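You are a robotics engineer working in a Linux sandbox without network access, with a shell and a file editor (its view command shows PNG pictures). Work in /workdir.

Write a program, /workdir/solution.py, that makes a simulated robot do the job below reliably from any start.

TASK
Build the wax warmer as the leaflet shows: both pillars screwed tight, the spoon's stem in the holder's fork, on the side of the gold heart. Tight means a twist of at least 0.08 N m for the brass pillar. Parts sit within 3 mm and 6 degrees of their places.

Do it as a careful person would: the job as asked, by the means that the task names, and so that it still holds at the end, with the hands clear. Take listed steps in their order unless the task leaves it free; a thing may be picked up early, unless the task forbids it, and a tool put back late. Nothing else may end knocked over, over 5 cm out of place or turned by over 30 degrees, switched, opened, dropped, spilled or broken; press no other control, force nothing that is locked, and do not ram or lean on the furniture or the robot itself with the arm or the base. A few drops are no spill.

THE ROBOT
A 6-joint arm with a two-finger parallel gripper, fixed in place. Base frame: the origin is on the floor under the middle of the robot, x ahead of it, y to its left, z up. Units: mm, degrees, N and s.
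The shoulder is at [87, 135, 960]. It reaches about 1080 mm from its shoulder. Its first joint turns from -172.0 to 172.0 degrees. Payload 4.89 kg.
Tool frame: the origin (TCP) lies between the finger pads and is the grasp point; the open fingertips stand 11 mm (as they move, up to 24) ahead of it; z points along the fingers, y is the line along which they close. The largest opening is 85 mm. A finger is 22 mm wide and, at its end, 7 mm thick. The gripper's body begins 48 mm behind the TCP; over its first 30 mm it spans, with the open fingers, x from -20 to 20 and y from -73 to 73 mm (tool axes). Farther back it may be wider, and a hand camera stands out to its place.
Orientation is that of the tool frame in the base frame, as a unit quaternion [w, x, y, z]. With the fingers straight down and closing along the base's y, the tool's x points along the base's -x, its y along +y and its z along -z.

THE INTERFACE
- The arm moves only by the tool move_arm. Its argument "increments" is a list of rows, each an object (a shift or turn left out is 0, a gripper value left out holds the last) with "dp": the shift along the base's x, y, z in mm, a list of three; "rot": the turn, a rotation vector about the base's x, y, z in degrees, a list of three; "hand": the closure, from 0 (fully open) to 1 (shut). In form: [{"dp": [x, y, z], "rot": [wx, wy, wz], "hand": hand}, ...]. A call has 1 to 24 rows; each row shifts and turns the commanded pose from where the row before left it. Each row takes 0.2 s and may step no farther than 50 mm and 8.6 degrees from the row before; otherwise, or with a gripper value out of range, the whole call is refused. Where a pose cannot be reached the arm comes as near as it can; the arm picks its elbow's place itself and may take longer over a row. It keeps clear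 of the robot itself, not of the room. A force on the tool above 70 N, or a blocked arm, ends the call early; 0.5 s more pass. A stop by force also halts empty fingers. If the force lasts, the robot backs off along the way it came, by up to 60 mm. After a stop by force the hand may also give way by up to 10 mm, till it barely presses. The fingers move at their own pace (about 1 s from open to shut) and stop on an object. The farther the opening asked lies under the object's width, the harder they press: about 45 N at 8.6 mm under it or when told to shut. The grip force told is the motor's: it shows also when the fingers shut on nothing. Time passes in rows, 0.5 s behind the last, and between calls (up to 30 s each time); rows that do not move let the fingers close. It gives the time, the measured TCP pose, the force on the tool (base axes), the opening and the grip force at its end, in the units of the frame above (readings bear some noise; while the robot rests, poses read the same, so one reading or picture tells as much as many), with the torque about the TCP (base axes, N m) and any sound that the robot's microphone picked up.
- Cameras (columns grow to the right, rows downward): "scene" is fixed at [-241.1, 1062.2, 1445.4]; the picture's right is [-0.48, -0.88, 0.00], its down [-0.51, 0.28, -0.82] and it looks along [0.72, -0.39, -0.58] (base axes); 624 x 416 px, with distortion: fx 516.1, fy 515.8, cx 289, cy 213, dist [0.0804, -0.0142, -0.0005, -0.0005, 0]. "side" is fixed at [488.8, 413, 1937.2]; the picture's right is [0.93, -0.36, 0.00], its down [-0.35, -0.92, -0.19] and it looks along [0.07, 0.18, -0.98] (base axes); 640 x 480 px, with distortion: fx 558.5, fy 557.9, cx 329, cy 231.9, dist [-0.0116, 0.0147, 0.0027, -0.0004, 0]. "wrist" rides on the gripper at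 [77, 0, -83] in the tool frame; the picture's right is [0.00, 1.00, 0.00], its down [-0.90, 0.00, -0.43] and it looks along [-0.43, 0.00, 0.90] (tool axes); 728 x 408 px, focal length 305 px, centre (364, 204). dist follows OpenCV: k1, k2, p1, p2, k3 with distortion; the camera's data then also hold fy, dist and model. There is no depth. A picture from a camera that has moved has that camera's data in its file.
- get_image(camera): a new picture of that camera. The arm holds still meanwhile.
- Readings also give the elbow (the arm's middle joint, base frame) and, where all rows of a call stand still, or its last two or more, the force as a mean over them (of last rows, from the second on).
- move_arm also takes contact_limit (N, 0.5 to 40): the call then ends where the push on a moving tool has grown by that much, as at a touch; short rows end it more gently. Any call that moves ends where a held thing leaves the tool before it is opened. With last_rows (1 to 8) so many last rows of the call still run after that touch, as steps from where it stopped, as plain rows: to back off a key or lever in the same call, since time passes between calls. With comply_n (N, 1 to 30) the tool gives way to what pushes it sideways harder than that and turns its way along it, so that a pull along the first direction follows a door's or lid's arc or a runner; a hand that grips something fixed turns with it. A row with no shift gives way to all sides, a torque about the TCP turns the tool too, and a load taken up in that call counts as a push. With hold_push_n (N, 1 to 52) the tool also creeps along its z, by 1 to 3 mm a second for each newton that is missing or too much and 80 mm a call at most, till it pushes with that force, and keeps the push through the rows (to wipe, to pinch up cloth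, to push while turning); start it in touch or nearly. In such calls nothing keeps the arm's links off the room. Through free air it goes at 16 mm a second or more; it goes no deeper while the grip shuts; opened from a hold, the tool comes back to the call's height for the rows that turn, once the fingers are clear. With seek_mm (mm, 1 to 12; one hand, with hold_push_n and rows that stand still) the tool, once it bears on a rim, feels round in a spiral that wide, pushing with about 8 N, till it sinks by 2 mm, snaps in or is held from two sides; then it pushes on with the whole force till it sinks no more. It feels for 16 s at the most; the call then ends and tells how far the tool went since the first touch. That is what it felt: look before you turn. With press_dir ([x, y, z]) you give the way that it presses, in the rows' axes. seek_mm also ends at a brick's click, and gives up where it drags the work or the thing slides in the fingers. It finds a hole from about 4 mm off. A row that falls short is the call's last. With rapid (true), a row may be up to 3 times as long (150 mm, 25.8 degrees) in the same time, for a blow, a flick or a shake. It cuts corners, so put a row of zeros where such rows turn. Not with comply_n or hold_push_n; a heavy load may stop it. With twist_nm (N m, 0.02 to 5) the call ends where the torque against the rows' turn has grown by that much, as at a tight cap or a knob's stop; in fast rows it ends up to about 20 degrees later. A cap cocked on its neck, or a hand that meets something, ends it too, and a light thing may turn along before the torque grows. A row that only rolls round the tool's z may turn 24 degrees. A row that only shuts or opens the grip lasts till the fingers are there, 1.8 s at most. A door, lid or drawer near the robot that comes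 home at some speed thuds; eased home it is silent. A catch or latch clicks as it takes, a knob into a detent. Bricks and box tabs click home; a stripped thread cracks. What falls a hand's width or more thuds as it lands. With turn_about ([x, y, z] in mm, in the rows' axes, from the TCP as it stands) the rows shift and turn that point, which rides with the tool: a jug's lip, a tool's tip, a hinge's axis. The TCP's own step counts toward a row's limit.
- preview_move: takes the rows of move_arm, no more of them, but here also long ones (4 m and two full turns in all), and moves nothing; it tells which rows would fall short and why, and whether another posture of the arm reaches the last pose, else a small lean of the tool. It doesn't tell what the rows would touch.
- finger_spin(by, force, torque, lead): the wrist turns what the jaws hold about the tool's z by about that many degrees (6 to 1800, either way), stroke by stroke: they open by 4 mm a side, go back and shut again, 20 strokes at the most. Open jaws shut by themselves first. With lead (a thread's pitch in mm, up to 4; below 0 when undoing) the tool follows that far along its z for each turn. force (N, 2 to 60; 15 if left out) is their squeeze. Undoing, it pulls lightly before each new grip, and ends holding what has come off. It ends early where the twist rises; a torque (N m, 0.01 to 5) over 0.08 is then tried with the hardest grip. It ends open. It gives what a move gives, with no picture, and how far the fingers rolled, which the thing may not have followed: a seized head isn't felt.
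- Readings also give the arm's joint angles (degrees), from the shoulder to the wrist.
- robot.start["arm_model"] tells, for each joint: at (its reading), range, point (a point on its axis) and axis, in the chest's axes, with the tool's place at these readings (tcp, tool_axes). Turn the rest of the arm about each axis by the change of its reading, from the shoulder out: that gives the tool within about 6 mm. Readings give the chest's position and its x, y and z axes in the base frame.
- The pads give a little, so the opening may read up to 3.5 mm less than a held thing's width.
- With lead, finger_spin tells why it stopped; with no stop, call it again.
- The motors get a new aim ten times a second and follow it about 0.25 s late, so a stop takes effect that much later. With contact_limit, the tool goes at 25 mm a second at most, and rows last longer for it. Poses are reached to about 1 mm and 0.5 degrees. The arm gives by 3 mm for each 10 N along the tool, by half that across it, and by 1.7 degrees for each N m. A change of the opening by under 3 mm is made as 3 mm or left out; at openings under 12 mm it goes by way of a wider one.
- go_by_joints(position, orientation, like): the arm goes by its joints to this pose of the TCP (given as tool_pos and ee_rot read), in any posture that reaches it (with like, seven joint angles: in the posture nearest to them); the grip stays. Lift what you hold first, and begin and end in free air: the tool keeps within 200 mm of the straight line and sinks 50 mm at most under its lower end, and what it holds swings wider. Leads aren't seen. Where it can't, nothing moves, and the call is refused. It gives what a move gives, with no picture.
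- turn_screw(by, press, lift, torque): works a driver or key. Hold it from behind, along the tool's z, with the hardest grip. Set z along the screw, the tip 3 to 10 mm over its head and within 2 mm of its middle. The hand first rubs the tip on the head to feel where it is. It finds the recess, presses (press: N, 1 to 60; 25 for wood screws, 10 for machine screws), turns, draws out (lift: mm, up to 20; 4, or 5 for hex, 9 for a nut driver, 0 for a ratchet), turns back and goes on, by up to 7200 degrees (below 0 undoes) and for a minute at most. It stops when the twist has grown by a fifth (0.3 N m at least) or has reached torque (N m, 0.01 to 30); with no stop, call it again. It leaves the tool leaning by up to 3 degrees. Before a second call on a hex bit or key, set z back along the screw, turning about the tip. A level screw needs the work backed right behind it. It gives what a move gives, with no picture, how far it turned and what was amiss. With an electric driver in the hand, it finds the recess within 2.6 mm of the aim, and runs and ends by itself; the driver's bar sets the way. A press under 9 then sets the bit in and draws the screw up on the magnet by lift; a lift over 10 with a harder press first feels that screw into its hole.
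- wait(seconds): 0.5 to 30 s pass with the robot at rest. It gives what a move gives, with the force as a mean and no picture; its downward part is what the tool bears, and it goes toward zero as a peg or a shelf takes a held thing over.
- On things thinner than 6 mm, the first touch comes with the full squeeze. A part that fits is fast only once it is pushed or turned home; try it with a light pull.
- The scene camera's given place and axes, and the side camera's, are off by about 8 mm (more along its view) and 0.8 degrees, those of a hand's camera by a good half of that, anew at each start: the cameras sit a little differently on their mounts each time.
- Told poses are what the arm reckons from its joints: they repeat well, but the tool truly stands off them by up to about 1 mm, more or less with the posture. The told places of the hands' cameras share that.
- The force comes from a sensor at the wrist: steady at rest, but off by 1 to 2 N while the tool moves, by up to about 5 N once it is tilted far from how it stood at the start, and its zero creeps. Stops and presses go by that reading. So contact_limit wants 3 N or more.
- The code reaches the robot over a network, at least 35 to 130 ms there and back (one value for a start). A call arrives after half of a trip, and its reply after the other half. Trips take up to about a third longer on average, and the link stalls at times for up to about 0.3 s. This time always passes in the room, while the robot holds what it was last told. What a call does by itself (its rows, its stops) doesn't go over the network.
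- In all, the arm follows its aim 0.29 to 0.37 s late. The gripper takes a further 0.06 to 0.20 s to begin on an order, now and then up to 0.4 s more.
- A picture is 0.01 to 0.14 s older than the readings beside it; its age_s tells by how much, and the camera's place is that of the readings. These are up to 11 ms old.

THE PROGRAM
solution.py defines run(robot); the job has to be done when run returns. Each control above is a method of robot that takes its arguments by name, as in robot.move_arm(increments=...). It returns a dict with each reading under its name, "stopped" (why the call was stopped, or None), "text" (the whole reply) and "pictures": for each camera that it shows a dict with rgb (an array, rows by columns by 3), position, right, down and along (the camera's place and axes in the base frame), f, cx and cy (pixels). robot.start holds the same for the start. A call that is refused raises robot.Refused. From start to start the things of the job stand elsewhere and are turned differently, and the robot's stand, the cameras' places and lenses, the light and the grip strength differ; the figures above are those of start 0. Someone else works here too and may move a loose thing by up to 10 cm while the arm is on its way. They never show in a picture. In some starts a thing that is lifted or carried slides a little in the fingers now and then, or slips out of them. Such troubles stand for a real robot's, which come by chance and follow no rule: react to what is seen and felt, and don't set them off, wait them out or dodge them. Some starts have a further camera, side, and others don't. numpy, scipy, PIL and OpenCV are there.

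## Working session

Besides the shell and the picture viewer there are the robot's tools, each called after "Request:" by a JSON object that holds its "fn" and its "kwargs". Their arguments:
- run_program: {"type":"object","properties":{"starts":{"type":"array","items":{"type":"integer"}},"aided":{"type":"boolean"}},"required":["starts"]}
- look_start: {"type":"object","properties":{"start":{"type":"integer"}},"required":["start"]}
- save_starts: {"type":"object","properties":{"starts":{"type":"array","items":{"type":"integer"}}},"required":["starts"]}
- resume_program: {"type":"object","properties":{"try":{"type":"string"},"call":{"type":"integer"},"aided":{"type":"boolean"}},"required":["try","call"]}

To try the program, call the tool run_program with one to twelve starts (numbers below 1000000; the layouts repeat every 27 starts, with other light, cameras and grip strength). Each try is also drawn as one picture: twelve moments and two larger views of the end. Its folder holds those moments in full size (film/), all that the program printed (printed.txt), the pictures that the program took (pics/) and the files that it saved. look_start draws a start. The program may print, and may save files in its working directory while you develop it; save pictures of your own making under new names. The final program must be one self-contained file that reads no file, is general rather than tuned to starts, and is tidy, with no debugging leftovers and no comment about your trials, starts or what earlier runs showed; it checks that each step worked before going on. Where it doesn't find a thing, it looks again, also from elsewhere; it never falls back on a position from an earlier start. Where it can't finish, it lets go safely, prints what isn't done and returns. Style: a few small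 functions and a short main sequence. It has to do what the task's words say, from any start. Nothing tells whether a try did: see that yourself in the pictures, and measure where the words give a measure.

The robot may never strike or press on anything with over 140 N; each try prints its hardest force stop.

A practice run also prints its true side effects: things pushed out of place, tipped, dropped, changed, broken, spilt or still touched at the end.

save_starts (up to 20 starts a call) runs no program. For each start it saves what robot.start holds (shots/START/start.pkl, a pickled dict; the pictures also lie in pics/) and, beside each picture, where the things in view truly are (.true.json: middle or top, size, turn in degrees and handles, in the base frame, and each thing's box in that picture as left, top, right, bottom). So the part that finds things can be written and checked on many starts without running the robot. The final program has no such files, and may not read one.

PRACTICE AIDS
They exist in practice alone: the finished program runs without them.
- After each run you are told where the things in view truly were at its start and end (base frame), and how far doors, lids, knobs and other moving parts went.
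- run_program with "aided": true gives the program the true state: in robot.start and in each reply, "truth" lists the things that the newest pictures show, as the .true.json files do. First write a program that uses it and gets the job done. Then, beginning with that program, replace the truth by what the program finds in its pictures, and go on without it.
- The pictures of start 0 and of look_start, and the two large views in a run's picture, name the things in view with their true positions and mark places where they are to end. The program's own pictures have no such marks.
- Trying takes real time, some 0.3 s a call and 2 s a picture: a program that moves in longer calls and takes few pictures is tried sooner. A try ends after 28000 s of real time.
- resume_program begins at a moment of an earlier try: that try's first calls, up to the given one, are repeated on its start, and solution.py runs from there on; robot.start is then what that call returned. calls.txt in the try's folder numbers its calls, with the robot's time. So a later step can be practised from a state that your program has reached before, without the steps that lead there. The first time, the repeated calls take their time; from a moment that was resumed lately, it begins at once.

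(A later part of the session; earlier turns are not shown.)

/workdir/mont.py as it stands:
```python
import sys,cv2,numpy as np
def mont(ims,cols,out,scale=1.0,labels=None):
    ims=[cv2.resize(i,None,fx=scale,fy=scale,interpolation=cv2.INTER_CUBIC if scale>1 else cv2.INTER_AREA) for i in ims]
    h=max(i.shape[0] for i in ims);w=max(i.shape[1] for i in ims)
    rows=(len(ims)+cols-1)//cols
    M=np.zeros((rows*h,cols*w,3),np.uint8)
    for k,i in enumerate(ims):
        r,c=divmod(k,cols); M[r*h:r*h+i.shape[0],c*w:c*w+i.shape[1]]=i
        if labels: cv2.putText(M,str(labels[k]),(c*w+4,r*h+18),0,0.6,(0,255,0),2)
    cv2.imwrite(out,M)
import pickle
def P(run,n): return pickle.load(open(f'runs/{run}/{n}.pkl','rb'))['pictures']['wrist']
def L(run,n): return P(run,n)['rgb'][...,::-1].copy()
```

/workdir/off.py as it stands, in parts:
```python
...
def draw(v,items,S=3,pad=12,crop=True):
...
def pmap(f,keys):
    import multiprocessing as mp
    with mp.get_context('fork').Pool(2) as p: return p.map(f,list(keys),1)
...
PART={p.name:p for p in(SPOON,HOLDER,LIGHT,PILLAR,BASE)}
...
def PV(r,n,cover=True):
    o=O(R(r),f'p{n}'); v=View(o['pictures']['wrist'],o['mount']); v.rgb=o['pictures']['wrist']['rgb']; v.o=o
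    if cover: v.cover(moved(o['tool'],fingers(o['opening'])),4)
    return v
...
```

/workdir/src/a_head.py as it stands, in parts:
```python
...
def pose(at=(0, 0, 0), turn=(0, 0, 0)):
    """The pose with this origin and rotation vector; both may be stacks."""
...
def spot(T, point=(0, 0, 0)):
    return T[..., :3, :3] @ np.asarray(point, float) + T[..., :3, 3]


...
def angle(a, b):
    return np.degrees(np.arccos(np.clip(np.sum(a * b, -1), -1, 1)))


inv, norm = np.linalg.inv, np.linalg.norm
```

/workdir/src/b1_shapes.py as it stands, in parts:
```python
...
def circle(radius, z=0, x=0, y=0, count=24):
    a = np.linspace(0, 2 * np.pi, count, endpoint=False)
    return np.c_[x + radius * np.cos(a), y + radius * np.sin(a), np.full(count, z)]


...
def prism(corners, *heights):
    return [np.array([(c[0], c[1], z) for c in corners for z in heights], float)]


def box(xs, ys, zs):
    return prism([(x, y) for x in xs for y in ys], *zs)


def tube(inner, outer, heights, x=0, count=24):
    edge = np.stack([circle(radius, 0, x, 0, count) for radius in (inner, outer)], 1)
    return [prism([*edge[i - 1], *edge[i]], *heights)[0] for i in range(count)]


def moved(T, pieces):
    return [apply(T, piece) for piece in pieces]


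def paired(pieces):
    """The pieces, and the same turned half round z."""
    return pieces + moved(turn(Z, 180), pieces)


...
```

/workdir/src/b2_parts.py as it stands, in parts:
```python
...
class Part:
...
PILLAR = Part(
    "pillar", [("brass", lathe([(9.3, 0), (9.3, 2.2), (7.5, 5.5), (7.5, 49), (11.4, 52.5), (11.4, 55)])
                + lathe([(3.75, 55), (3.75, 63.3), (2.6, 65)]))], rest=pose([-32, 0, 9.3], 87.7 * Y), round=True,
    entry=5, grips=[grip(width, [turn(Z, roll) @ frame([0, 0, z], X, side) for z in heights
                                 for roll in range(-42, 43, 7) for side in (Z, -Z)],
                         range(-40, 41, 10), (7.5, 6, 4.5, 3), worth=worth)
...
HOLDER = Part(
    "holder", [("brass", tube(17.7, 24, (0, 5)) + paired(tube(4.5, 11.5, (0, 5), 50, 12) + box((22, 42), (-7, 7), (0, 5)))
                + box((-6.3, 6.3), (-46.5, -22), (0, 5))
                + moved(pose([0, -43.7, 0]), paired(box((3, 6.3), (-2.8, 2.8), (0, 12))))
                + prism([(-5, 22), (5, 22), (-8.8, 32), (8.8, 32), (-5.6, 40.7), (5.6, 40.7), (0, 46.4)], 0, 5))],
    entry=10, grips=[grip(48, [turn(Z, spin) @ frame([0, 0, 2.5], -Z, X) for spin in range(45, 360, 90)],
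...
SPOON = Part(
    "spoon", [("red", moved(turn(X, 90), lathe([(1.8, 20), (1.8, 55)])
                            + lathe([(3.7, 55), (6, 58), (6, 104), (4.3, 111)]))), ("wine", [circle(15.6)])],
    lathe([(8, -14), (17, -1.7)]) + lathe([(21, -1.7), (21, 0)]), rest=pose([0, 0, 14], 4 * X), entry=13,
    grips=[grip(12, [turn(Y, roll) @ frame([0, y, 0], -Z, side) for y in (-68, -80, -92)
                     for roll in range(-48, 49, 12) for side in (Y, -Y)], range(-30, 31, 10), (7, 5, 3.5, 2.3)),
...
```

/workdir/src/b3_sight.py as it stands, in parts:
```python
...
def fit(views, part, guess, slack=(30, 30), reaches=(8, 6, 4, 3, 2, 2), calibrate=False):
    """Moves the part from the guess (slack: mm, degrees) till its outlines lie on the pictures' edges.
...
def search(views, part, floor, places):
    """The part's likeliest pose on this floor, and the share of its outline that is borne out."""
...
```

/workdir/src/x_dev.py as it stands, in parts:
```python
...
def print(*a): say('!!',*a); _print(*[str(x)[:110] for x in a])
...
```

```bash
cd /workdir; for s in 3 8 10; do echo "== $s"; grep -B7 -A6 '!!' runs/019_start$s/log.txt | grep -v 'base now' | cut -c1-200; done
```

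```text
== 3
[157/p29]   survey pillar 0.86 e[0.7 0.7 2.4] tilt 86/86
[157/p29]   survey pillar 0.74 e[2.3 0.5 2.6] tilt 85/86
[165/p31]   inspect pillar 0.67 e[0.4 1.2 1.1] tilt 87/86 d[-159.8    5.    -8. ] r[ 45.3  76.7 -40.3]
[165/p31]   plan [20.23]  tilt 16.95 70.00 open 26 grasp [-17.98   4.48  27.74] tool x [ 0.33 -0.08  0.94]
[169/p32]   last look 0.80 d[-0.3 -0.3 -0.3] r[ 0.1 -0.  -0. ]
[172/p32]   gripped force: [0.0, 0.4, 1.4] | opening: 16.5 | finger_force: 27.9
[176/p32]    halt force: [0.2, -0.4, 1.5] | opening: 0.0 | finger_force: 22.4 | stopped in row 7: the held thing left the tool; the commanded pose is now the measured one
[176/p32] !! The pillar: stopped in row 7: the held thing left the tool; the commanded pose is now the measured one.
[179/p32] pillar
[191/p35]   survey spoon 0.95 e[0.7 1.9 1.1] tilt 5/4
[191/p35]   survey holder 0.78 e[2.2 3.2 1.8] tilt 1/0
[191/p35]   survey pillar 0.84 e[0.8 0.5 2.6] tilt 85/86
[191/p35]   survey pillar 0.72 e[1.3 0.1 3.7] tilt 86/86
[199/p37]   inspect pillar 0.86 e[-0.2  1.8  1.8] tilt 86/86 d[-112.9   15.    -7.8] r[ 67.9  55.7 -38.2]
--
[266/p48]   plan [23.77]  tilt 25.52 60.00 open 26 grasp [-15.66  -1.92  36.11] tool x [0.5  0.06 0.87]
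[270/p49]   last look 0.87 d[0.6 0.1 0.6] r[ 0.   0.1 -0. ]
[273/p49]   gripped force: [-0.4, 0.0, 0.7] | opening: 16.0 | finger_force: 27.3
[281/p50]   in hand 0.15 d[-0.3 -0.1  0. ] r[0.  0.4 0. ] prior e[-4.3  0.4 -1.7] tilt 0/1 fit e[-4.4  0.3 -1.7] tilt 0/1
[285/p50]   lowered d[0.1 0.4 1.8] r[-0.1 -0.1  0.1] force: [1.1, 0.4, 1.0] | opening: 15.5 | finger_force: 27.5 | stopped in row 11: CONTACT
[298/p52]   inspect pillar 0.33 e[-23.  -11.3   1.5] tilt 10/92 d[-50.1   7.6 -23.7] r[  -4.1  -12.3 -136.8]
[298/p52] !! The pillar: it is not where it was put.
[301/p52] pillar
[313/p55]   survey spoon 0.94 e[0.7 1.9 0.9] tilt 5/4
[313/p55]   survey holder 0.80 e[2.1 2.8 2. ] tilt 1/0
[313/p55]   survey pillar 0.83 e[0.5 1.8 1.9] tilt 93/92
[321/p57]   inspect pillar 0.95 e[-0.1  1.3  2.4] tilt 93/92 d[-55.6   8.5  11.1] r[-51.5  83.8  54. ]
--
[370/p63] holder
[382/p66]   survey spoon 0.97 e[1.  1.9 0.6] tilt 5/4
[382/p66]   survey holder 0.78 e[2.4 3.3 1.4] tilt 1/0
[390/p68]   inspect holder 0.81 e[1.9 3.1 3. ] tilt 1/0 d[165.5  19.3  -6.2] r[-0.1 -1.1  0.1]
[390/p68]   plan [26.95]  tilt 1.13 0.00 open 59 grasp [-0.    0.   21.67] tool x [ 0.71  0.71 -0.  ]
[394/p69]   last look 0.80 d[ 0.3  0.2 -0.3] r[-0.   0.2  0.2]
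[397/p69]   gripped force: [0.2, -0.7, 0.8] | opening: 0.0 | finger_force: 21.6
[397/p69] !! The holder: the fingers did not close on it as they should.
[400/p69] holder
[412/p72]   survey spoon 0.96 e[0.8 2.1 0.8] tilt 4/4
[412/p72]   survey holder 0.78 e[4.5 1.9 0.1] tilt 9/8
[420/p74]   inspect holder 0.74 e[2.7 2.  1.4] tilt 6/8 d[109.7  60.3 -10.8] r[ -5.6  -2.4 -27.2]
[420/p74]   plan [26.89]  tilt 6.05 0.00 open 59 grasp [-0.    0.   21.67] tool x [ 0.71  0.71 -0.  ]
[424/p75]   last look 0.81 d[ 0.2 -0.1 -0. ] r[-0.2  0.1 -0. ]
[427/p75]   gripped force: [0.1, -0.8, 1.1] | opening: 47.2 | finger_force: 27.3
[431/p75]    halt force: [0.3, -0.9, 0.8] | opening: 0.0 | finger_force: 12.7 | stopped in row 5: the held thing left the tool; the commanded pose is now the measured one
[431/p75] !! The holder: stopped in row 5: the held thing left the tool; the commanded pose is now the measured one.
[434/p75] holder
[446/p78]   survey spoon 0.95 e[0.2 2.  1.6] tilt 5/4
[446/p78]   survey holder 0.77 e[3.1 2.4 1.6] tilt 15/15
[454/p80]   inspect holder 0.78 e[2.5 2.2 2. ] tilt 13/15 d[80.9 59.2 -4. ] r[-11.5   6.  -19.8]
[454/p80]   plan [29.4]  tilt 6.83 8.00 open 59 grasp [-1.49 -1.49 17.53] tool x [0.7  0.7  0.14]
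[458/p81]   last look 0.78 d[ 0.1 -0.1 -0.1] r[-0.1  0.1  0.1]
== 8
[96/p21]   survey spoon 0.95 e[ 0.2 -0.1  1.2] tilt 10/9
[96/p21]   survey holder 0.75 e[3.2 1.4 0.3] tilt 2/0
[96/p21]   survey pillar 0.89 e[0.4 0.3 1.2] tilt 87/87
[96/p21]   survey pillar 0.96 e[0.2 0.3 1.2] tilt 87/87
[104/p23]   inspect pillar 0.91 e[0.4 0.2 3.3] tilt 87/87 d[-135.7  -49.4   -5.1] r[ 9.3 89.2 39.9]
[104/p23]   plan [24.33]  tilt 37.40 50.00 open 26 grasp [-13.85   1.7   38.71] tool x [ 0.64 -0.08  0.77]
[108/p24]   last look 0.29 d[0.2 0.2 0.1] r[ 0.1  0.  -0. ]
[108/p24] !! The pillar: it has moved.
[111/p24] pillar
[123/p27]   survey spoon 0.97 e[ 0.5 -0.4  0.5] tilt 10/9
[123/p27]   survey holder 0.75 e[ 3.3  1.5 -0.2] tilt 1/0
[123/p27]   survey pillar 0.89 e[0.6 0.4 0.8] tilt 88/87
[123/p27]   survey pillar 0.93 e[0.1 0.2 1.3] tilt 88/87
[131/p29]   inspect pillar 0.91 e[0.3 0.2 3.8] tilt 87/87 d[-135.7  -49.4   -5.1] r[ 9.7 88.5 40.6]
--
[324/p61]   gripped force: [0.9, -0.6, 0.8] | opening: 12.4 | finger_force: 42.3
[330/p62]   in hand 0.12 d[-0.9 -0.1  0. ] r[-0.   0.1  1.7] prior e[19.2 24.7 12.1] tilt 0/88 fit e[19.4 24.3 12.1] tilt 0/88
[334/p62]   lowered d[-0.3 -0.6  2.6] r[ 0.1  0.1 -0.2] force: [1.0, -1.2, 1.5] | opening: 11.6 | finger_force: 42.3 | stopped in row 18: CONTACT
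[335/p62]   pressed d[-0.  -0.4  2.6] r[-0.1  0.2 -0.2] force: [0.5, -1.4, 7.3] | opening: 11.6 | finger_force: 41.6
[336/p62]   sought d[-0.2 -1.   1.7] r[ 0.8  0.1 -0.8] force: [0.4, 2.3, 8.1] | opening: 11.6 | finger_force: 41.7 | the tool went since the first touch: [0.0, -0.7, -0.5]
[347/p64]   inspect spoon 0.26 e[ 28.3  19.4 -29.6] tilt 17/88 d[-0.5 -0.6 55.1] r[16.8 -0.4 13.4]
[347/p64] !! The spoon: it is not where it was put.
[350/p64] spoon
[362/p67]   survey spoon 0.73 e[0.6 0.6 1. ] tilt 9/10
[370/p69]   inspect spoon 0.69 e[0.5 0.  0.3] tilt 10/10 d[ 19.1 -60.   -1.1] r[  4.  -11.6 134.2]
[370/p69]   plan [19.74]  tilt 14.27 20.00 open 23 grasp [ -0.   -99.51  20.62] tool x [ 0.   -0.94 -0.34]
[374/p70]   last look 0.64 d[-0.   0.1 -0. ] r[-0.2 -0.  -0. ]
[377/p70]   gripped force: [1.6, -1.5, 1.2] | opening: 12.4 | finger_force: 42.2
[381/p70]    halt force: [1.3, -0.7, 1.2] | opening: 0.0 | finger_force: 33.9 | stopped in row 5: the held thing left the tool; the commanded pose is now the measured one
[381/p70] !! The spoon: stopped in row 5: the held thing left the tool; the commanded pose is now the measured one.
[384/p70] spoon
[396/p73]   survey spoon 0.85 e[ 0.8 -0.4  0.1] tilt 11/10
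[404/p75]   inspect spoon 0.87 e[ 0.8 -0.2  1. ] tilt 12/10 d[ 51.6 -29.9  15.5] r[  0.3  14.8 134.2]
[404/p75]   plan [29.07]  tilt 4.30 10.00 open 23 grasp [ -0.   -65.    16.99] tool x [-0.   -0.98  0.17]
[408/p76]   last look 0.69 d[-0.1  0.  -0.1] r[-0.1 -0.   0.1]
== 10
[48/p12]   survey holder 0.76 e[4.8 1.5 0.2] tilt 1/0
[48/p12]   survey tea light 1.00 e[ 1.2 -0.5 -0.4] tilt 3/0
[48/p12]   survey pillar 0.91 e[ 0.7 -1.4  1.4] tilt 74/74
[48/p12]   survey pillar 0.83 e[ 1.5 -0.1  1.6] tilt 85/86
[56/p14]   inspect tea light 0.98 e[ 1.3 -0.9  1. ] tilt 3/0 d[-239.   -53.5  -16. ] r[   1.3   -4.  -122.5]
[56/p14]   plan [29.41]  tilt 3.41 0.00 open 49 grasp [ 0.    0.   29.63] tool x [ 1.  0. -0.]
[60/p15]   last look 0.08 d[-0. -0.  0.] r[ 0.  0. -0.]
[60/p15] !! The tea light: it has moved.
[63/p15] tea light
[75/p18]   survey spoon 0.94 e[1.3 0.1 0.4] tilt 1/1
[75/p18]   survey holder 0.76 e[4.3 1.3 0.4] tilt 2/0
[75/p18]   survey tea light 1.00 e[ 1.1 -0.6  0.2] tilt 3/0
[75/p18]   survey pillar 0.92 e[ 0.6 -0.9  1.2] tilt 75/74
[75/p18]   survey pillar 0.79 e[ 1.4 -0.1  1.8] tilt 85/86
--
[207/p41]   gripped force: [0.2, 1.1, -0.6] | opening: 22.8 | finger_force: 30.6
[215/p41]   lowered d[ 0.2  1.4 -1.7] r[0.1 0.3 0.2] force: [0.1, 0.9, -0.2] | opening: 22.4 | finger_force: 30.6 | stopped in row 13: CONTACT
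[226/p43]   inspect pillar 0.75 e[0.8 0.7 2.6] tilt 86/86 d[  -4.  -156.3  -16. ] r[ 62.9  71.6 -76.9]
[226/p43]   plan [23.73]  tilt 26.04 60.00 open 26 grasp [-15.66   1.92  36.11] tool x [ 0.5  -0.06  0.87]
[230/p44]   last look 0.66 d[0.4 0.3 0.2] r[ 0.1 -0.  -0. ]
[233/p44]   gripped force: [-0.1, 0.5, -0.9] | opening: 15.6 | finger_force: 30.6
[237/p44]    halt force: [0.8, 0.0, -1.9] | opening: 0.0 | finger_force: 24.3 | stopped in row 6: the held thing left the tool; the commanded pose is now the measured one
[237/p44] !! The pillar: stopped in row 6: the held thing left the tool; the commanded pose is now the measured one.
[240/p44] pillar
[252/p47]   survey spoon 0.94 e[ 1.6  0.  -0.1] tilt 1/1
[252/p47]   survey holder 0.76 e[4.5 1.5 0.5] tilt 1/0
[252/p47]   survey pillar 0.76 e[0.3 0.2 2.4] tilt 88/86
[260/p49]   inspect pillar 0.74 e[ 1.  -0.3  2.3] tilt 85/86 d[  0.3 -95.4 -16.9] r[ 77.1  42.4 -46.3]
[260/p49]   plan [23.82]  tilt 24.97 60.00 open 26 grasp [-15.66   1.92  36.11] tool x [ 0.5  -0.06  0.87]
```

```bash
cd /workdir; cat > t13.py <<'E'
from off import *
import re
def entries(run,pat):
    for d in sorted(glob.glob(f'runs/{run}_start*'),key=lambda d:int(d.split('start')[1])):
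        for l in open(d+'/log.txt'):
            if re.search(pat,l): yield d.split('/')[1]+'/',int(re.search(r'/p(\d+)',l).group(1)),l
if __name__=='__main__':
    ims=[];lab=[]
    for d,n,l in entries(sys.argv[1],'in hand'):
        v=PV(d,n); o=v.o
        if o['held'][0]!=sys.argv[2]: continue
        print(d,l[:170],end='' if len(l)<170 else '\n')
        im=draw(v,[(PART[o['held'][0]],o['tool']@o['held'][1])],1,crop=False)
        ims.append(im[150:400,294:434] if sys.argv[2]=='pillar' else im[:,224:504]); lab.append(d.split('start')[1]+str(n))
    mont(ims,8 if sys.argv[2]=='pillar' else 5,'v/a.png',1.35 if sys.argv[2]=='pillar' else 1,lab)
E
python3 t13.py 019 pillar
```

```text
Traceback (most recent call last):
  File "/workdir/t13.py", line 10, in <module>
    v=PV(d,n); o=v.o
  File "/workdir/off.py", line 40, in PV
    o=O(R(r),f'p{n}'); v=View(o['pictures']['wrist'],o['mount']); v.rgb=o['pictures']['wrist']['rgb']; v.o=o
  File "/workdir/off.py", line 10, in O
    def O(r,n): return pickle.load(open(f'{r}/{n}.pkl','rb'))
                                   ~~~~^^^^^^^^^^^^^^^^^^^^^
NotADirectoryError: [Errno 20] Not a directory: '/workdir/runs/019_start0/calls.txt/p16.pkl'
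```

View /workdir/v/a.png

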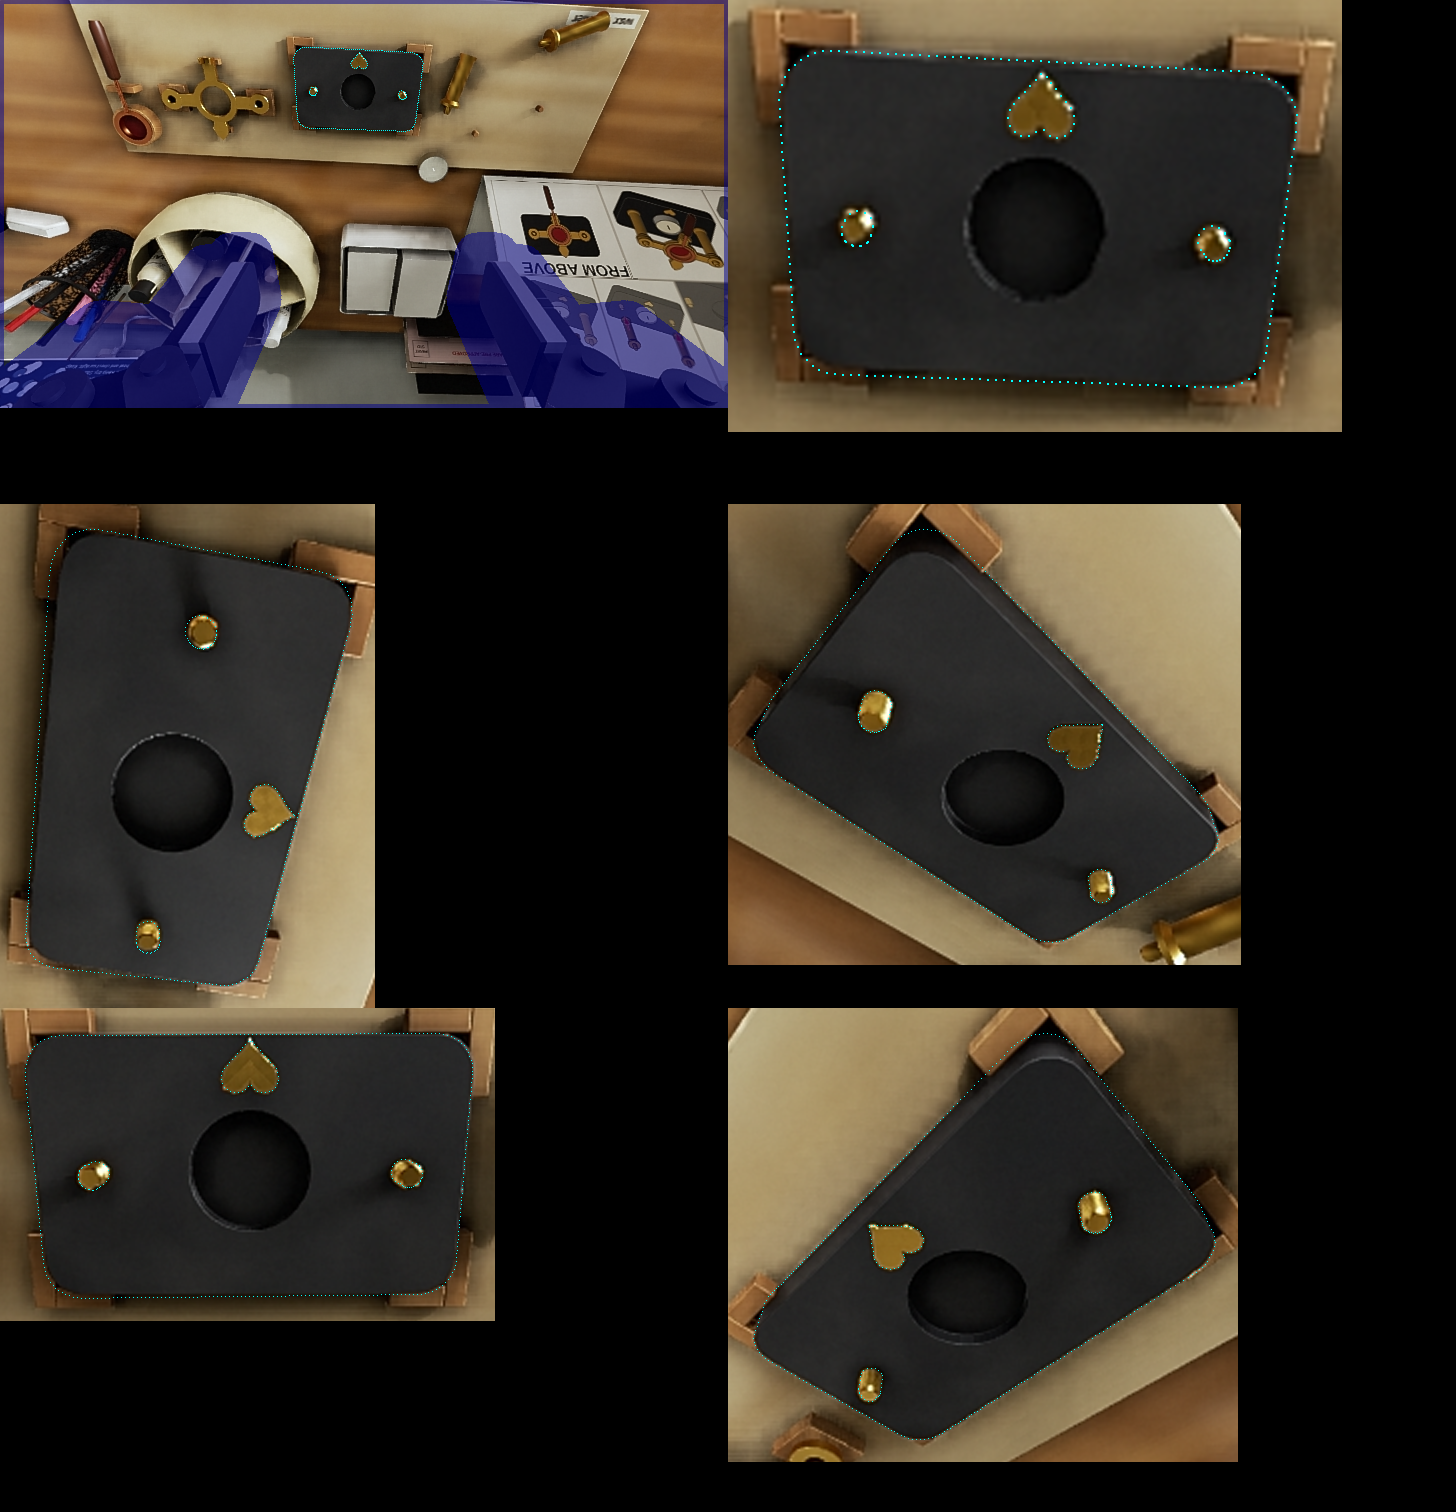

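```bash
cd /workdir; sed -i "s|^def R(n): .*|def R(n): return f'/workdir/runs/{n}' if 'start' in n else sorted(glob.glob(f'/workdir/runs/{n}*'))[0]|" off.py; python3 t13.py 019 pillar | cut -c5-150
```

```text
start0/ [119/p25]   in hand 0.28 d[1.1 0.2 0.2] r[ 0.2 -1.1  0. ] prior e[-0.8  0.1 -3. ] tilt 0/1 fit e[-0.4  0.2 -2.8] tilt 1/1
start0/ [186/p36]   in hand 0.74 d[0.4 0.3 0.5] r[0.8 0.9 0. ] prior e[ 0.2  0.3 -0.1] tilt 0/0 fit e[1.1 0.4 0.5] tilt 1/0
start1/ [117/p25]   in hand 0.63 d[ 0.9 -0.5  0.6] r[-0.1  0.1  0. ] prior e[-0.2 -0.4  0.5] tilt 0/1 fit e[ 0.8 -0.8  1.1] tilt 1/1
start1/ [184/p36]   in hand 0.87 d[ 0.1 -0.3 -0.3] r[-0.2  0.8 -0. ] prior e[-0.6 -0.3  1.5] tilt 0/0 fit e[-0.1 -0.6  1.1] tilt 1/0
start3/ [212/p39]   in hand 0.57 d[0.7 0.1 1.4] r[ 0.3  2.2 -0. ] prior e[-2.3  0.9 -0.8] tilt 0/3 fit e[-0.3  0.8  0.6] tilt 2/3
start3/ [281/p50]   in hand 0.15 d[-0.3 -0.1  0. ] r[0.  0.4 0. ] prior e[-4.3  0.4 -1.7] tilt 0/1 fit e[-4.4  0.3 -1.7] tilt 0/1
start3/ [334/p59]   in hand 0.64 d[ 1.7 -0.1  1.2] r[-0.6 -0.2 -0. ] prior e[-2.9  0.3  0.1] tilt 0/1 fit e[-1.3  0.5  1.3] tilt 1/1
start4/ [117/p25]   in hand 0.77 d[2.4 0.  0.8] r[-0.5 -0.1 -0. ] prior e[-1.4  1.  -0.8] tilt 0/2 fit e[ 0.5 -0.4 -0. ] tilt 0/2
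start4/ [186/p36]   in hand 0.60 d[0.5 0.2 0.7] r[-0.1  1.  -0. ] prior e[-2.9 -0.1 -0.5] tilt 0/6 fit e[-1.9  0.1  0.2] tilt 1/6
start5/ [131/p28]   in hand 0.80 d[1.1 0.1 1.2] r[-0.2  1.3 -0. ] prior e[-1.7  0.2 -1.8] tilt 0/2 fit e[ 0.1 -0.1 -0.6] tilt 1/2
start5/ [198/p39]   in hand 0.64 d[0.2 0.3 0.3] r[0.4 0.6 0. ] prior e[-0.9  0.2  0.3] tilt 0/1 fit e[-0.3  0.3  0.6] tilt 1/1
start7/ [121/p25]   in hand 0.68 d[ 0.8 -0.   0.3] r[ 0.1 -0.3  0. ] prior e[ 0.1 -0.5 -0.3] tilt 0/1 fit e[ 0.5 -0.9 -0. ] tilt 0/1
start7/ [214/p39]   in hand 0.77 d[-0.5  0.4  0.1] r[0.4 0.9 0. ] prior e[-1.3 -0.5  0.6] tilt 0/1 fit e[-1.3 -0.4  0.7] tilt 1/1
start8/ [144/p31]   in hand 0.57 d[ 0.6 -0.3  0.8] r[-0.3  1.1  0. ] prior e[-3.4  0.2  2.1] tilt 0/0 fit e[-2.2  0.1  2.9] tilt 1/0
start8/ [215/p42]   in hand 0.69 d[-0.3  0.5  0.3] r[-0.1  1.   0. ] prior e[-0.8 -0.1 -0.6] tilt 0/1 fit e[-0.5  0.4 -0.3] tilt 1/1
start9/ [117/p25]   in hand 0.66 d[-0.2 -0.5  0.3] r[-0.   0.6  0. ] prior e[-3.1  1.   0.1] tilt 0/3 fit e[-3.1  0.5  0.4] tilt 1/3
start9/ [184/p36]   in hand 0.78 d[0.2 0.2 0.3] r[ 0.6  0.5 -0. ] prior e[-1.8  0.   0.8] tilt 0/2 fit e[-1.4 -0.1  1.1] tilt 1/2
start10/ [144/p31]   in hand 0.23 d[ 0.8 -0.1  1. ] r[0.6 1.1 0. ] prior e[-3.  -0.1  0.4] tilt 0/0 fit e[-1.5 -0.1  1.4] tilt 2/0
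start10/ [273/p51]   in hand 0.74 d[0.  0.3 0.5] r[0.9 1.  0. ] prior e[-1.2  0.3  0.4] tilt 0/2 fit e[-0.5  0.2  0.8] tilt 2/2
start11/ [117/p25]   in hand 0.82 d[ 1.2 -0.1  1. ] r[ 0.5  0.9 -0. ] prior e[-2.3  0.2 -0.3] tilt 0/2 fit e[-0.6 -0.2  0.8] tilt 1/2
start11/ [184/p36]   in hand 0.69 d[0.8 0.2 1. ] r[ 1.1  1.4 -0. ] prior e[-2.4 -0.2 -0.4] tilt 0/2 fit e[-0.7 -0.1  0.6] tilt 2/2
start12/ [121/p25]   in hand 0.35 d[0.8 0.1 0.3] r[ 0.1 -0.5 -0. ] prior e[-0.2 -2.7 -0.4] tilt 0/3 fit e[-0.2 -2.2 -0.1] tilt 0/3
start12/ [186/p36]   in hand 0.63 d[ 0.2 -0.4  0.5] r[ 0.4  0.8 -0. ] prior e[-0.9  2.3  0.6] tilt 0/2 fit e[-0.8  1.4  1.1] tilt 1/2
```

View /workdir/v/a.png

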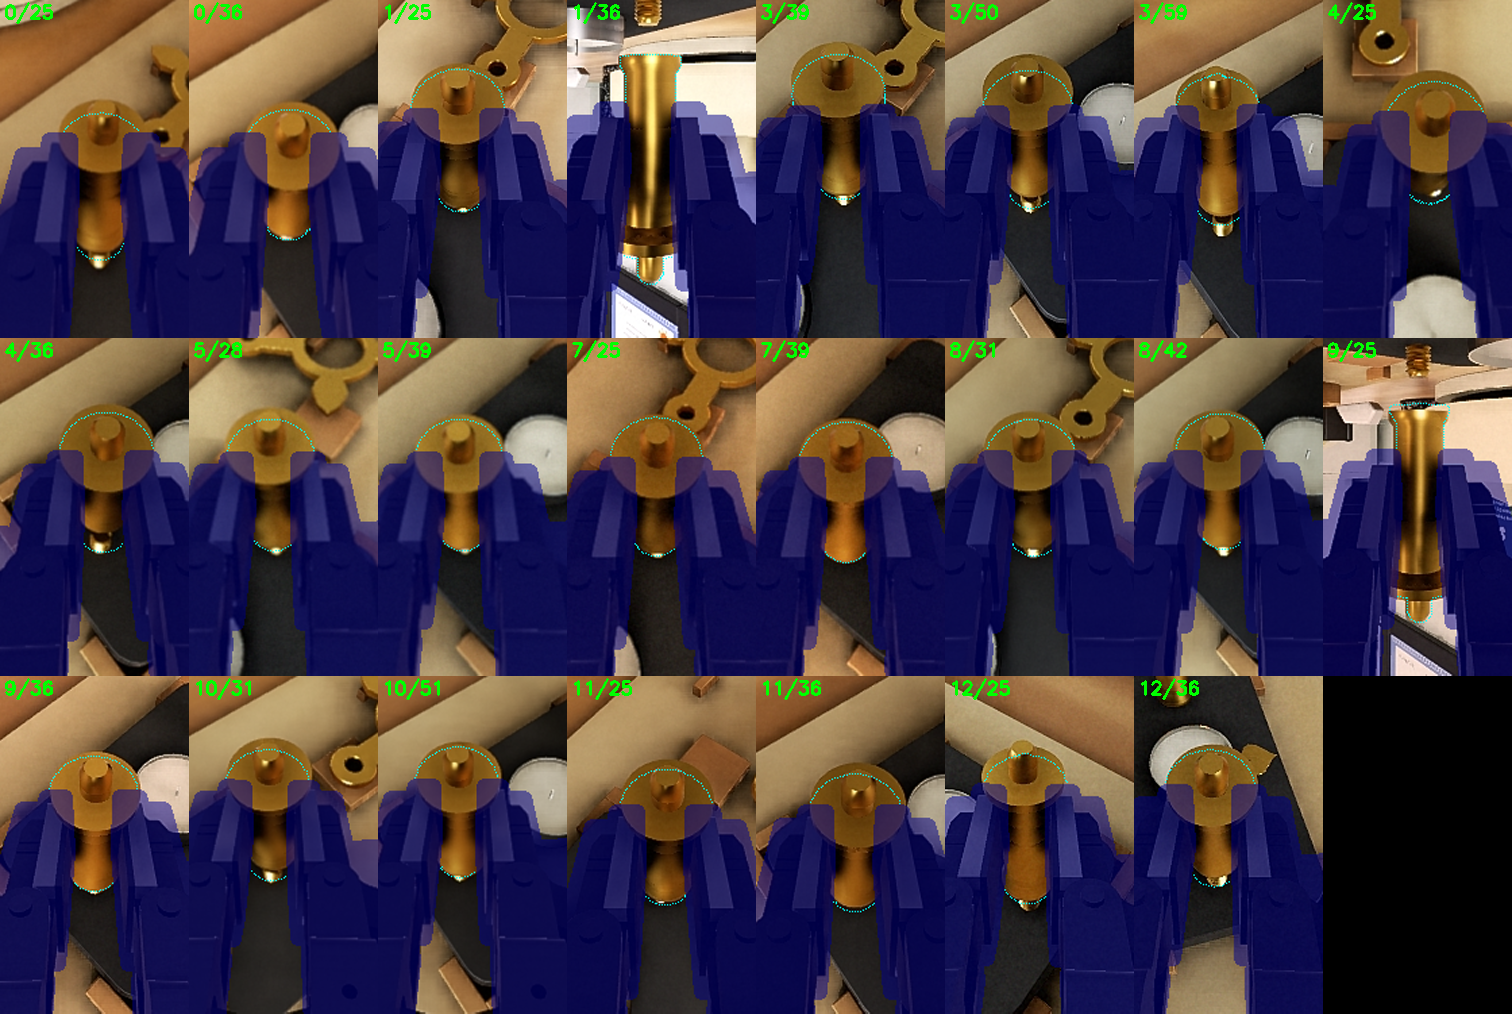

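```bash
cd /workdir; python3 - <<'E'
from off import *
ims=[]
for d,n in (('019_start9',48),('019_start9',49),('019_start4',44),('019_start4',45)):
    v=PV(d,n); B=v.o['base']; T=B@pose([0,0,55] if '9' in d[4:] else [165,19,-8])
    ims.append(draw(v,[(HOLDER,T)],4,8))
mont(ims,2,'v/a.png')
E
```

```text
(no output)
```

View /workdir/v/a.png

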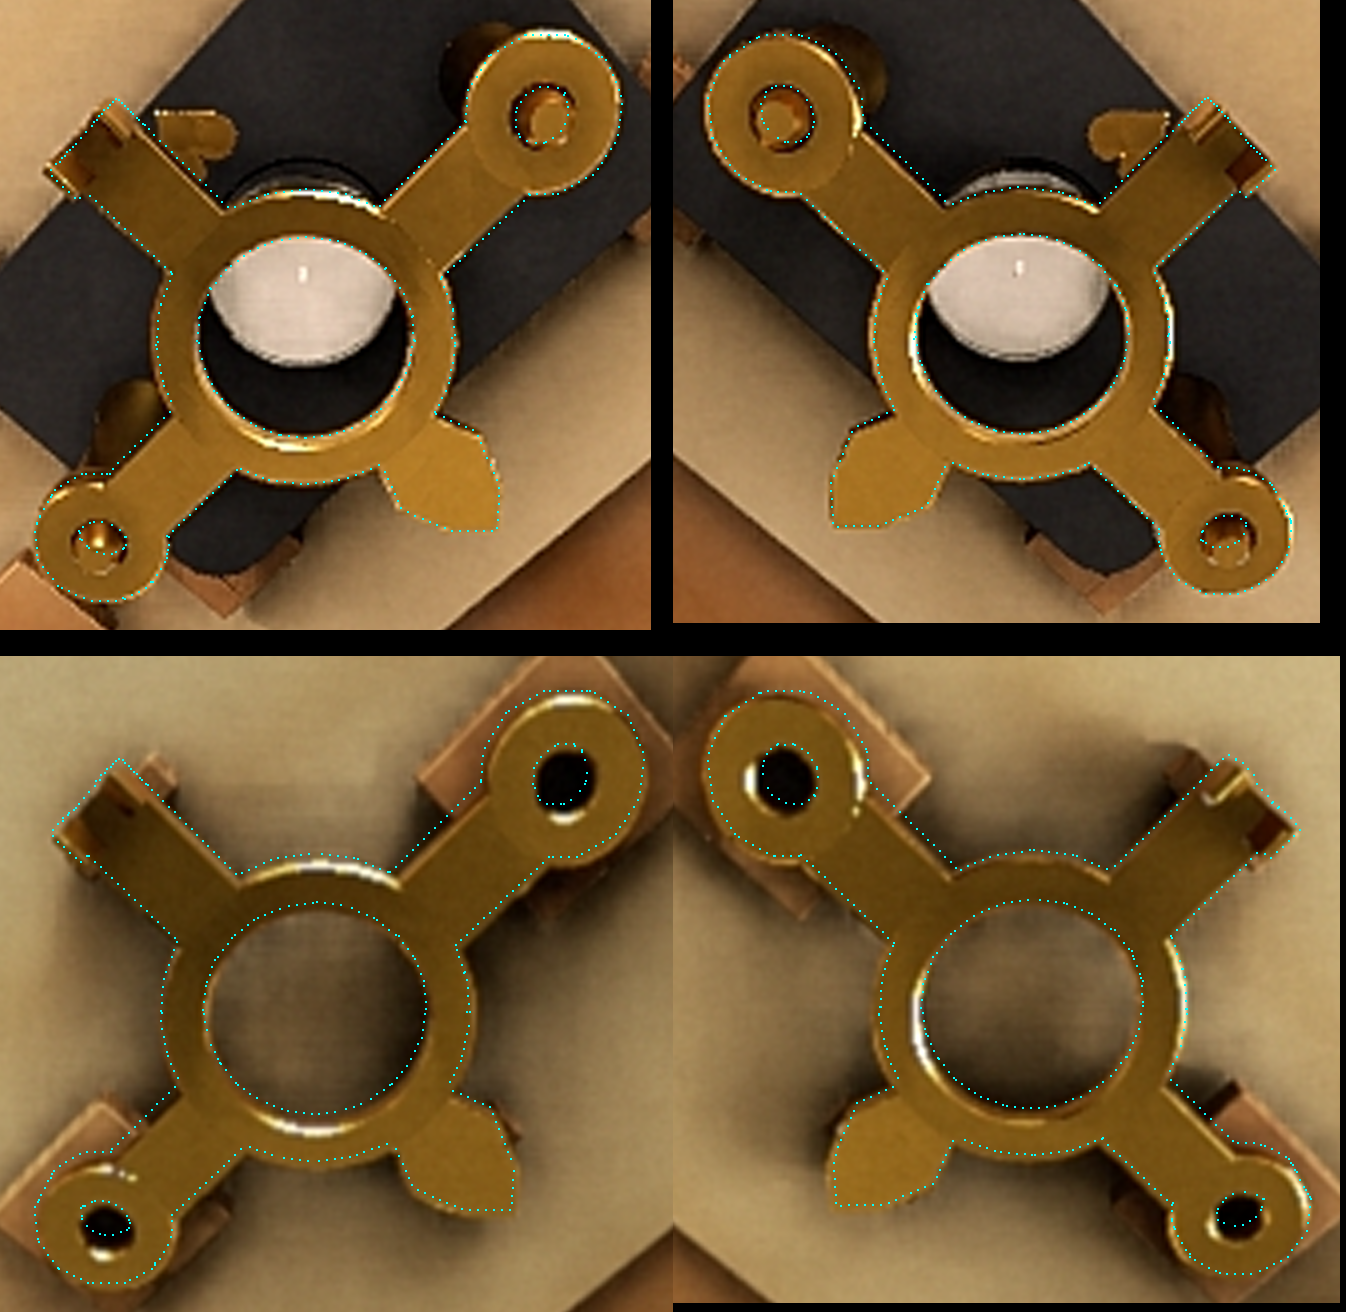

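```bash
cd /workdir; cat > t14.py <<'E'
from t13 import *
TRUEMID={'holder':[0,-2,6],'spoon':[0,-44,-4],'pillar':[0,0,32.5],'tea light':[0,0,7.75],'base':[0,0,-3]}
def tru(o,part,T):
    c=[t for t in o['truth'] if t['name'].endswith(part.name)]
    return min(c,key=lambda t:norm(spot(T,TRUEMID[part.name])-t['centre'])) if c else None
def vec(s): return np.array(s.split(),float)
def cases(run,name):
    for d,n,l in entries(run,'inspect '+name):
        m=re.search(name+r' ([\d.]+) .* d\[(.*?)\] r\[(.*?)\]',l)
        if float(m.group(1))<.55: continue
        vs=[PV(d,n-1),PV(d,n)]; B=vs[1].o['base']; T=B@pose(vec(m.group(2)),vec(m.group(3)))
        yield d,n,vs,T,B
def stats(name,variants,runs=('019',),verbose=False):
    C=[c for r in runs for c in cases(r,name)]
    for label,part in variants.items():
        A=[]
        for d,n,vs,T0,B in C:
            T,q=fit(vs,part,T0,reaches=(6,4,3,2,2,2)); t=tru(vs[1].o,part,T)
            if t is None: continue
            e=B[:3,:3].T@(spot(T,TRUEMID[name])-t['centre']); built=norm(spot(inv(B)@T)[:2])<53 and abs(spot(inv(B)@T)[1])<4
            A.append([built,*e,angle(T[:3,2],Z)-t['tilt'],q])
            if verbose: print(d,n,np.array(A[-1]))
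        A=np.array(A)
        print(f'{label:14s}',*[f"| {'built' if b else 'loose'} n{(A[:,0]==b).sum()} mean {A[A[:,0]==b,1:].mean(0)} sd {A[A[:,0]==b,1:].std(0)}" for b in (0,1)],flush=True)
def holder(lo,hi,prong=True):
    h=(lo,hi)
    return Part('holder',[("brass", tube(17.7, 24, h) + paired(tube(4.5, 11.5, h, 50, 12) + box((22, 42), (-7, 7), h))
                + box((-6.3, 6.3), (-46.5, -22), h)
                + moved(pose([0, -43.7, 0]), paired(box((3, 6.3), (-2.8, 2.8), (lo, 12))))*prong
                + prism([(-5, 22), (5, 22), (-8.8, 32), (8.8, 32), (-5.6, 40.7), (5.6, 40.7), (0, 46.4)], *h))])
if __name__=='__main__':
    def job(k):
        if k==0: stats('holder',{'0-5':holder(0,5),'2.5-5':holder(2.5,5),'4.9-5':holder(4.9,5),'4.9-5 noprong':holder(4.9,5,False)})
        if k==1:
            stats('pillar',{'now':PILLAR}); stats('spoon',{'now':SPOON}); stats('tea light',{f'r{r} z{z}':Part('tea light',[('pale',[circle(r,z,count=36)])]) for r,z in ((19,15.5),(19.2,15.5),(19,16))})
    pmap(job,[0,1])
E
python3 t14.py; grep -h '\] base 0' runs/019*/log.txt | cut -c1-150
```

```text
0-5            | loose n15 mean [0.27 0.48 2.48 0.69 0.75] sd [0.57 0.92 1.1  1.54 0.05] | built n17 mean [0.27 0.15 3.07 2.68 0.71] sd [0.66 0.63 1.14 0.85 0.04]
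2.5-5          | loose n15 mean [0.26 0.47 1.82 0.67 0.76] sd [0.59 0.89 1.33 1.24 0.05] | built n17 mean [0.33 0.21 2.19 1.64 0.73] sd [0.67 0.63 0.65 0.45 0.05]
now            | loose n31 mean [0.25 0.12 1.93 0.43 0.86] sd [0.75 0.72 1.   1.97 0.08] | built n44 mean [ 0.13 -0.19  1.41  0.56  0.85] sd [0.76 0.75 0.88 0.4  0.06]
4.9-5          | loose n15 mean [0.23 0.44 1.16 0.72 0.76] sd [0.66 0.84 1.31 0.82 0.05] | built n17 mean [0.35 0.22 1.07 0.81 0.75] sd [0.69 0.63 0.5  0.38 0.05]
now            | loose n13 mean [-0.14 -0.07  0.78  0.41  0.88] sd [0.58 1.   0.54 0.65 0.07] | built n10 mean [0.3  0.78 1.03 1.02 0.87] sd [0.59 0.58 0.63 0.36 0.02]
r19 z15.5      | loose n13 mean [ 0.71 -0.05  1.31  2.84  0.97] sd [0.7  0.8  0.82 1.73 0.02] | built n14 mean [0.29 0.21 1.71 1.76 0.96] sd [0.49 0.77 0.69 1.98 0.06]
4.9-5 noprong  | loose n15 mean [0.23 0.43 1.11 0.82 0.76] sd [0.65 0.85 1.3  0.88 0.05] | built n17 mean [0.35 0.24 0.99 0.85 0.74] sd [0.69 0.62 0.51 0.37 0.05]
r19.2 z15.5    | loose n13 mean [ 0.67 -0.12  1.37  3.31  0.96] sd [0.72 0.79 0.88 1.79 0.03] | built n14 mean [0.35 0.21 1.45 1.95 0.95] sd [0.44 0.79 0.92 2.73 0.07]
r19 z16        | loose n13 mean [ 0.74 -0.07  0.81  2.76  0.96] sd [0.68 0.81 0.83 1.75 0.03] | built n14 mean [0.29 0.22 1.21 1.7  0.96] sd [0.49 0.77 0.67 1.93 0.06]
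[36/p9] base 0.77 [634.   619.17 776.44] [ -0.39  -0.01 -45.04] mount [-1.52 -5.62  8.91] [-0.61 -0.11  0.06] e[1.  0.2 1.4] tilt 0/0
[36/p9] base 0.81 [704.3  547.81 775.12] [ -0.36  -0.05 -45.  ] mount [2.86 1.87 3.04] [-0.1   0.41  0.01] e[ 0.3 -0.2  0.1] tilt 0/0
[36/p9] base 0.82 [563.16 689.42 776.25] [ -0.19  -0.05 -45.01] mount [  3.48   1.43 -10.3 ] [-0.3   0.24 -0.07] e[1.2 0.4 1.3] tilt 0/0
[36/p9] base 0.76 [561.52 618.13 775.38] [ -0.24   0.05 -45.04] mount [-1.02 -5.2   3.31] [-0.04 -0.21  0.22] e[-0.5 -0.9  0.4] tilt 0/0
[36/p9] base 0.83 [455.89 583.05 775.68] [ -0.43   0.02 -45.05] mount [ 4.23 -0.3  -0.95] [-0.6   0.11 -0.29] e[-0.1  0.   0.7] tilt 0/0
[36/p9] base 0.75 [526.91 584.61 776.38] [ -0.2   -0.02 -44.9 ] mount [ 3.16  2.33 -2.31] [-0.26  0.14  0.22] e[-0.1  1.6  1.4] tilt 0/0
[36/p9] base 0.76 [562.63 548.67 775.87] [ -0.29  -0.12 -45.  ] mount [-3.29 -0.04  3.12] [-0.46  0.3   0.27] e[0.6 0.7 0.9] tilt 0/0
[48/p12] base 0.79 [597.82 511.99 775.37] [ -0.6    0.08 -45.06] mount [ 3.3  -1.97 -4.29] [-0.72  0.03  0.1 ] e[-0.2 -1.   0.4] tilt 1/0
[36/p9] base 0.79 [633.28 618.16 776.46] [ -0.51   0.17 -45.01] mount [ 2.52 -1.   -3.59] [-0.33  0.58  0.4 ] e[ 0.3 -0.9  1.5] tilt 1/0
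[36/p9] base 0.79 [703.73 547.42 775.42] [ -0.29  -0.14 -45.09] mount [ 0.09 -1.56  2.83] [ 0.21  0.53 -0.16] e[-0.3 -0.6  0.4] tilt 0/0
[36/p9] base 0.76 [633.2  619.26 775.86] [ -0.43   0.07 -45.03] mount [ 3.55 -1.01 -1.26] [-0.36 -0.37  0.12] e[0.2 0.2 0.9] tilt 0/0
[36/p9] base 0.81 [561.52 548.03 775.94] [ -0.24  -0.02 -44.98] mount [-0.31 -1.76 -1.88] [-0.34  0.09  0.01] e[-0.5  0.   0.9] tilt 0/0
```

```bash
cd /workdir; python3 t13.py 019 spoon | cut -c5-150; grep -h -E 'plan|gripped' runs/019_start8/log.txt | tail -6 | cut -c1-170;  grep -h 'in hand' runs/019*/log.txt | wc -l
```

```text
start0/ [301/p56]   in hand 0.66 d[ 0.2  0.3 -0.5] r[-0.2  0.1  0. ] prior e[0.  0.2 1.7] tilt 0/2 fit e[0.4 0.3 1.4] tilt 0/2
start1/ [382/p68]   in hand 0.58 d[0.2 1.2 1.8] r[1.4 0.3 0.2] prior e[-1.6 -1.9  0.1] tilt 0/0 fit e[-0.5 -1.1  0.8] tilt 1/0
start3/ [519/p91]   in hand 0.70 d[0.2 0.8 1.3] r[ 0.7 -0.   0.1] prior e[-2.4 -0.2  1.2] tilt 0/0 fit e[-1.6  0.1  1.9] tilt 1/0
start4/ [363/p68]   in hand 0.66 d[0.2 0.3 0.6] r[ 0.4  0.2 -0.3] prior e[0.5 1.  0.5] tilt 0/2 fit e[0.7 1.2 0.8] tilt 0/2
start5/ [316/p59]   in hand 0.80 d[ 0.5  1.2 -0.8] r[-0.9  0.1  1.3] prior e[-2.  -1.3 -1.7] tilt 0/1 fit e[-0.1 -1.6 -1.8] tilt 1/1
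start7/ [357/p62]   in hand 0.67 d[-0.   0.2 -0.8] r[-0.7  0.1 -0.1] prior e[-0.9 -2.   1.3] tilt 0/2 fit e[-1.  -1.8  1.1] tilt 1/2
start8/ [330/p62]   in hand 0.12 d[-0.9 -0.1  0. ] r[-0.   0.1  1.7] prior e[19.2 24.7 12.1] tilt 0/88 fit e[19.4 24.3 12.1] tilt 0/88
start8/ [417/p77]   in hand 0.44 d[-0.4  0.1 -0. ] r[-0.1 -0.1  0.2] prior e[ 1.8 -0.2  5.3] tilt 0/22 fit e[1.8 0.  5.3] tilt 0/22
start10/ [388/p71]   in hand 0.75 d[ 0.6 -0.4 -0.6] r[-0.3  0.1 -0. ] prior e[0.7 1.2 1.5] tilt 0/1 fit e[0.9 0.5 1.1] tilt 0/1
start11/ [299/p56]   in hand 0.76 d[ 1.2  0.3 -0.4] r[-0.8  0.5 -0.5] prior e[-1.4 -0.9  1. ] tilt 0/4 fit e[-0.8 -1.3  1.2] tilt 1/4
start12/ [301/p56]   in hand 0.76 d[ 0.1 -0.6 -0.1] r[0.4 0.  0.1] prior e[ 0.  -0.1  0.6] tilt 0/1 fit e[-0.3 -0.6  0.1] tilt 0/1
[317/p60]   plan [30.09]  tilt 1.81 10.00 open 23 grasp [ -0.   -65.    16.99] tool x [-0.   -0.98  0.17]
[324/p61]   gripped force: [0.9, -0.6, 0.8] | opening: 12.4 | finger_force: 42.3
[370/p69]   plan [19.74]  tilt 14.27 20.00 open 23 grasp [ -0.   -99.51  20.62] tool x [ 0.   -0.94 -0.34]
[377/p70]   gripped force: [1.6, -1.5, 1.2] | opening: 12.4 | finger_force: 42.2
[404/p75]   plan [29.07]  tilt 4.30 10.00 open 23 grasp [ -0.   -65.    16.99] tool x [-0.   -0.98  0.17]
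[411/p76]   gripped force: [0.6, -0.6, 0.7] | opening: 12.4 | finger_force: 41.2
65
```

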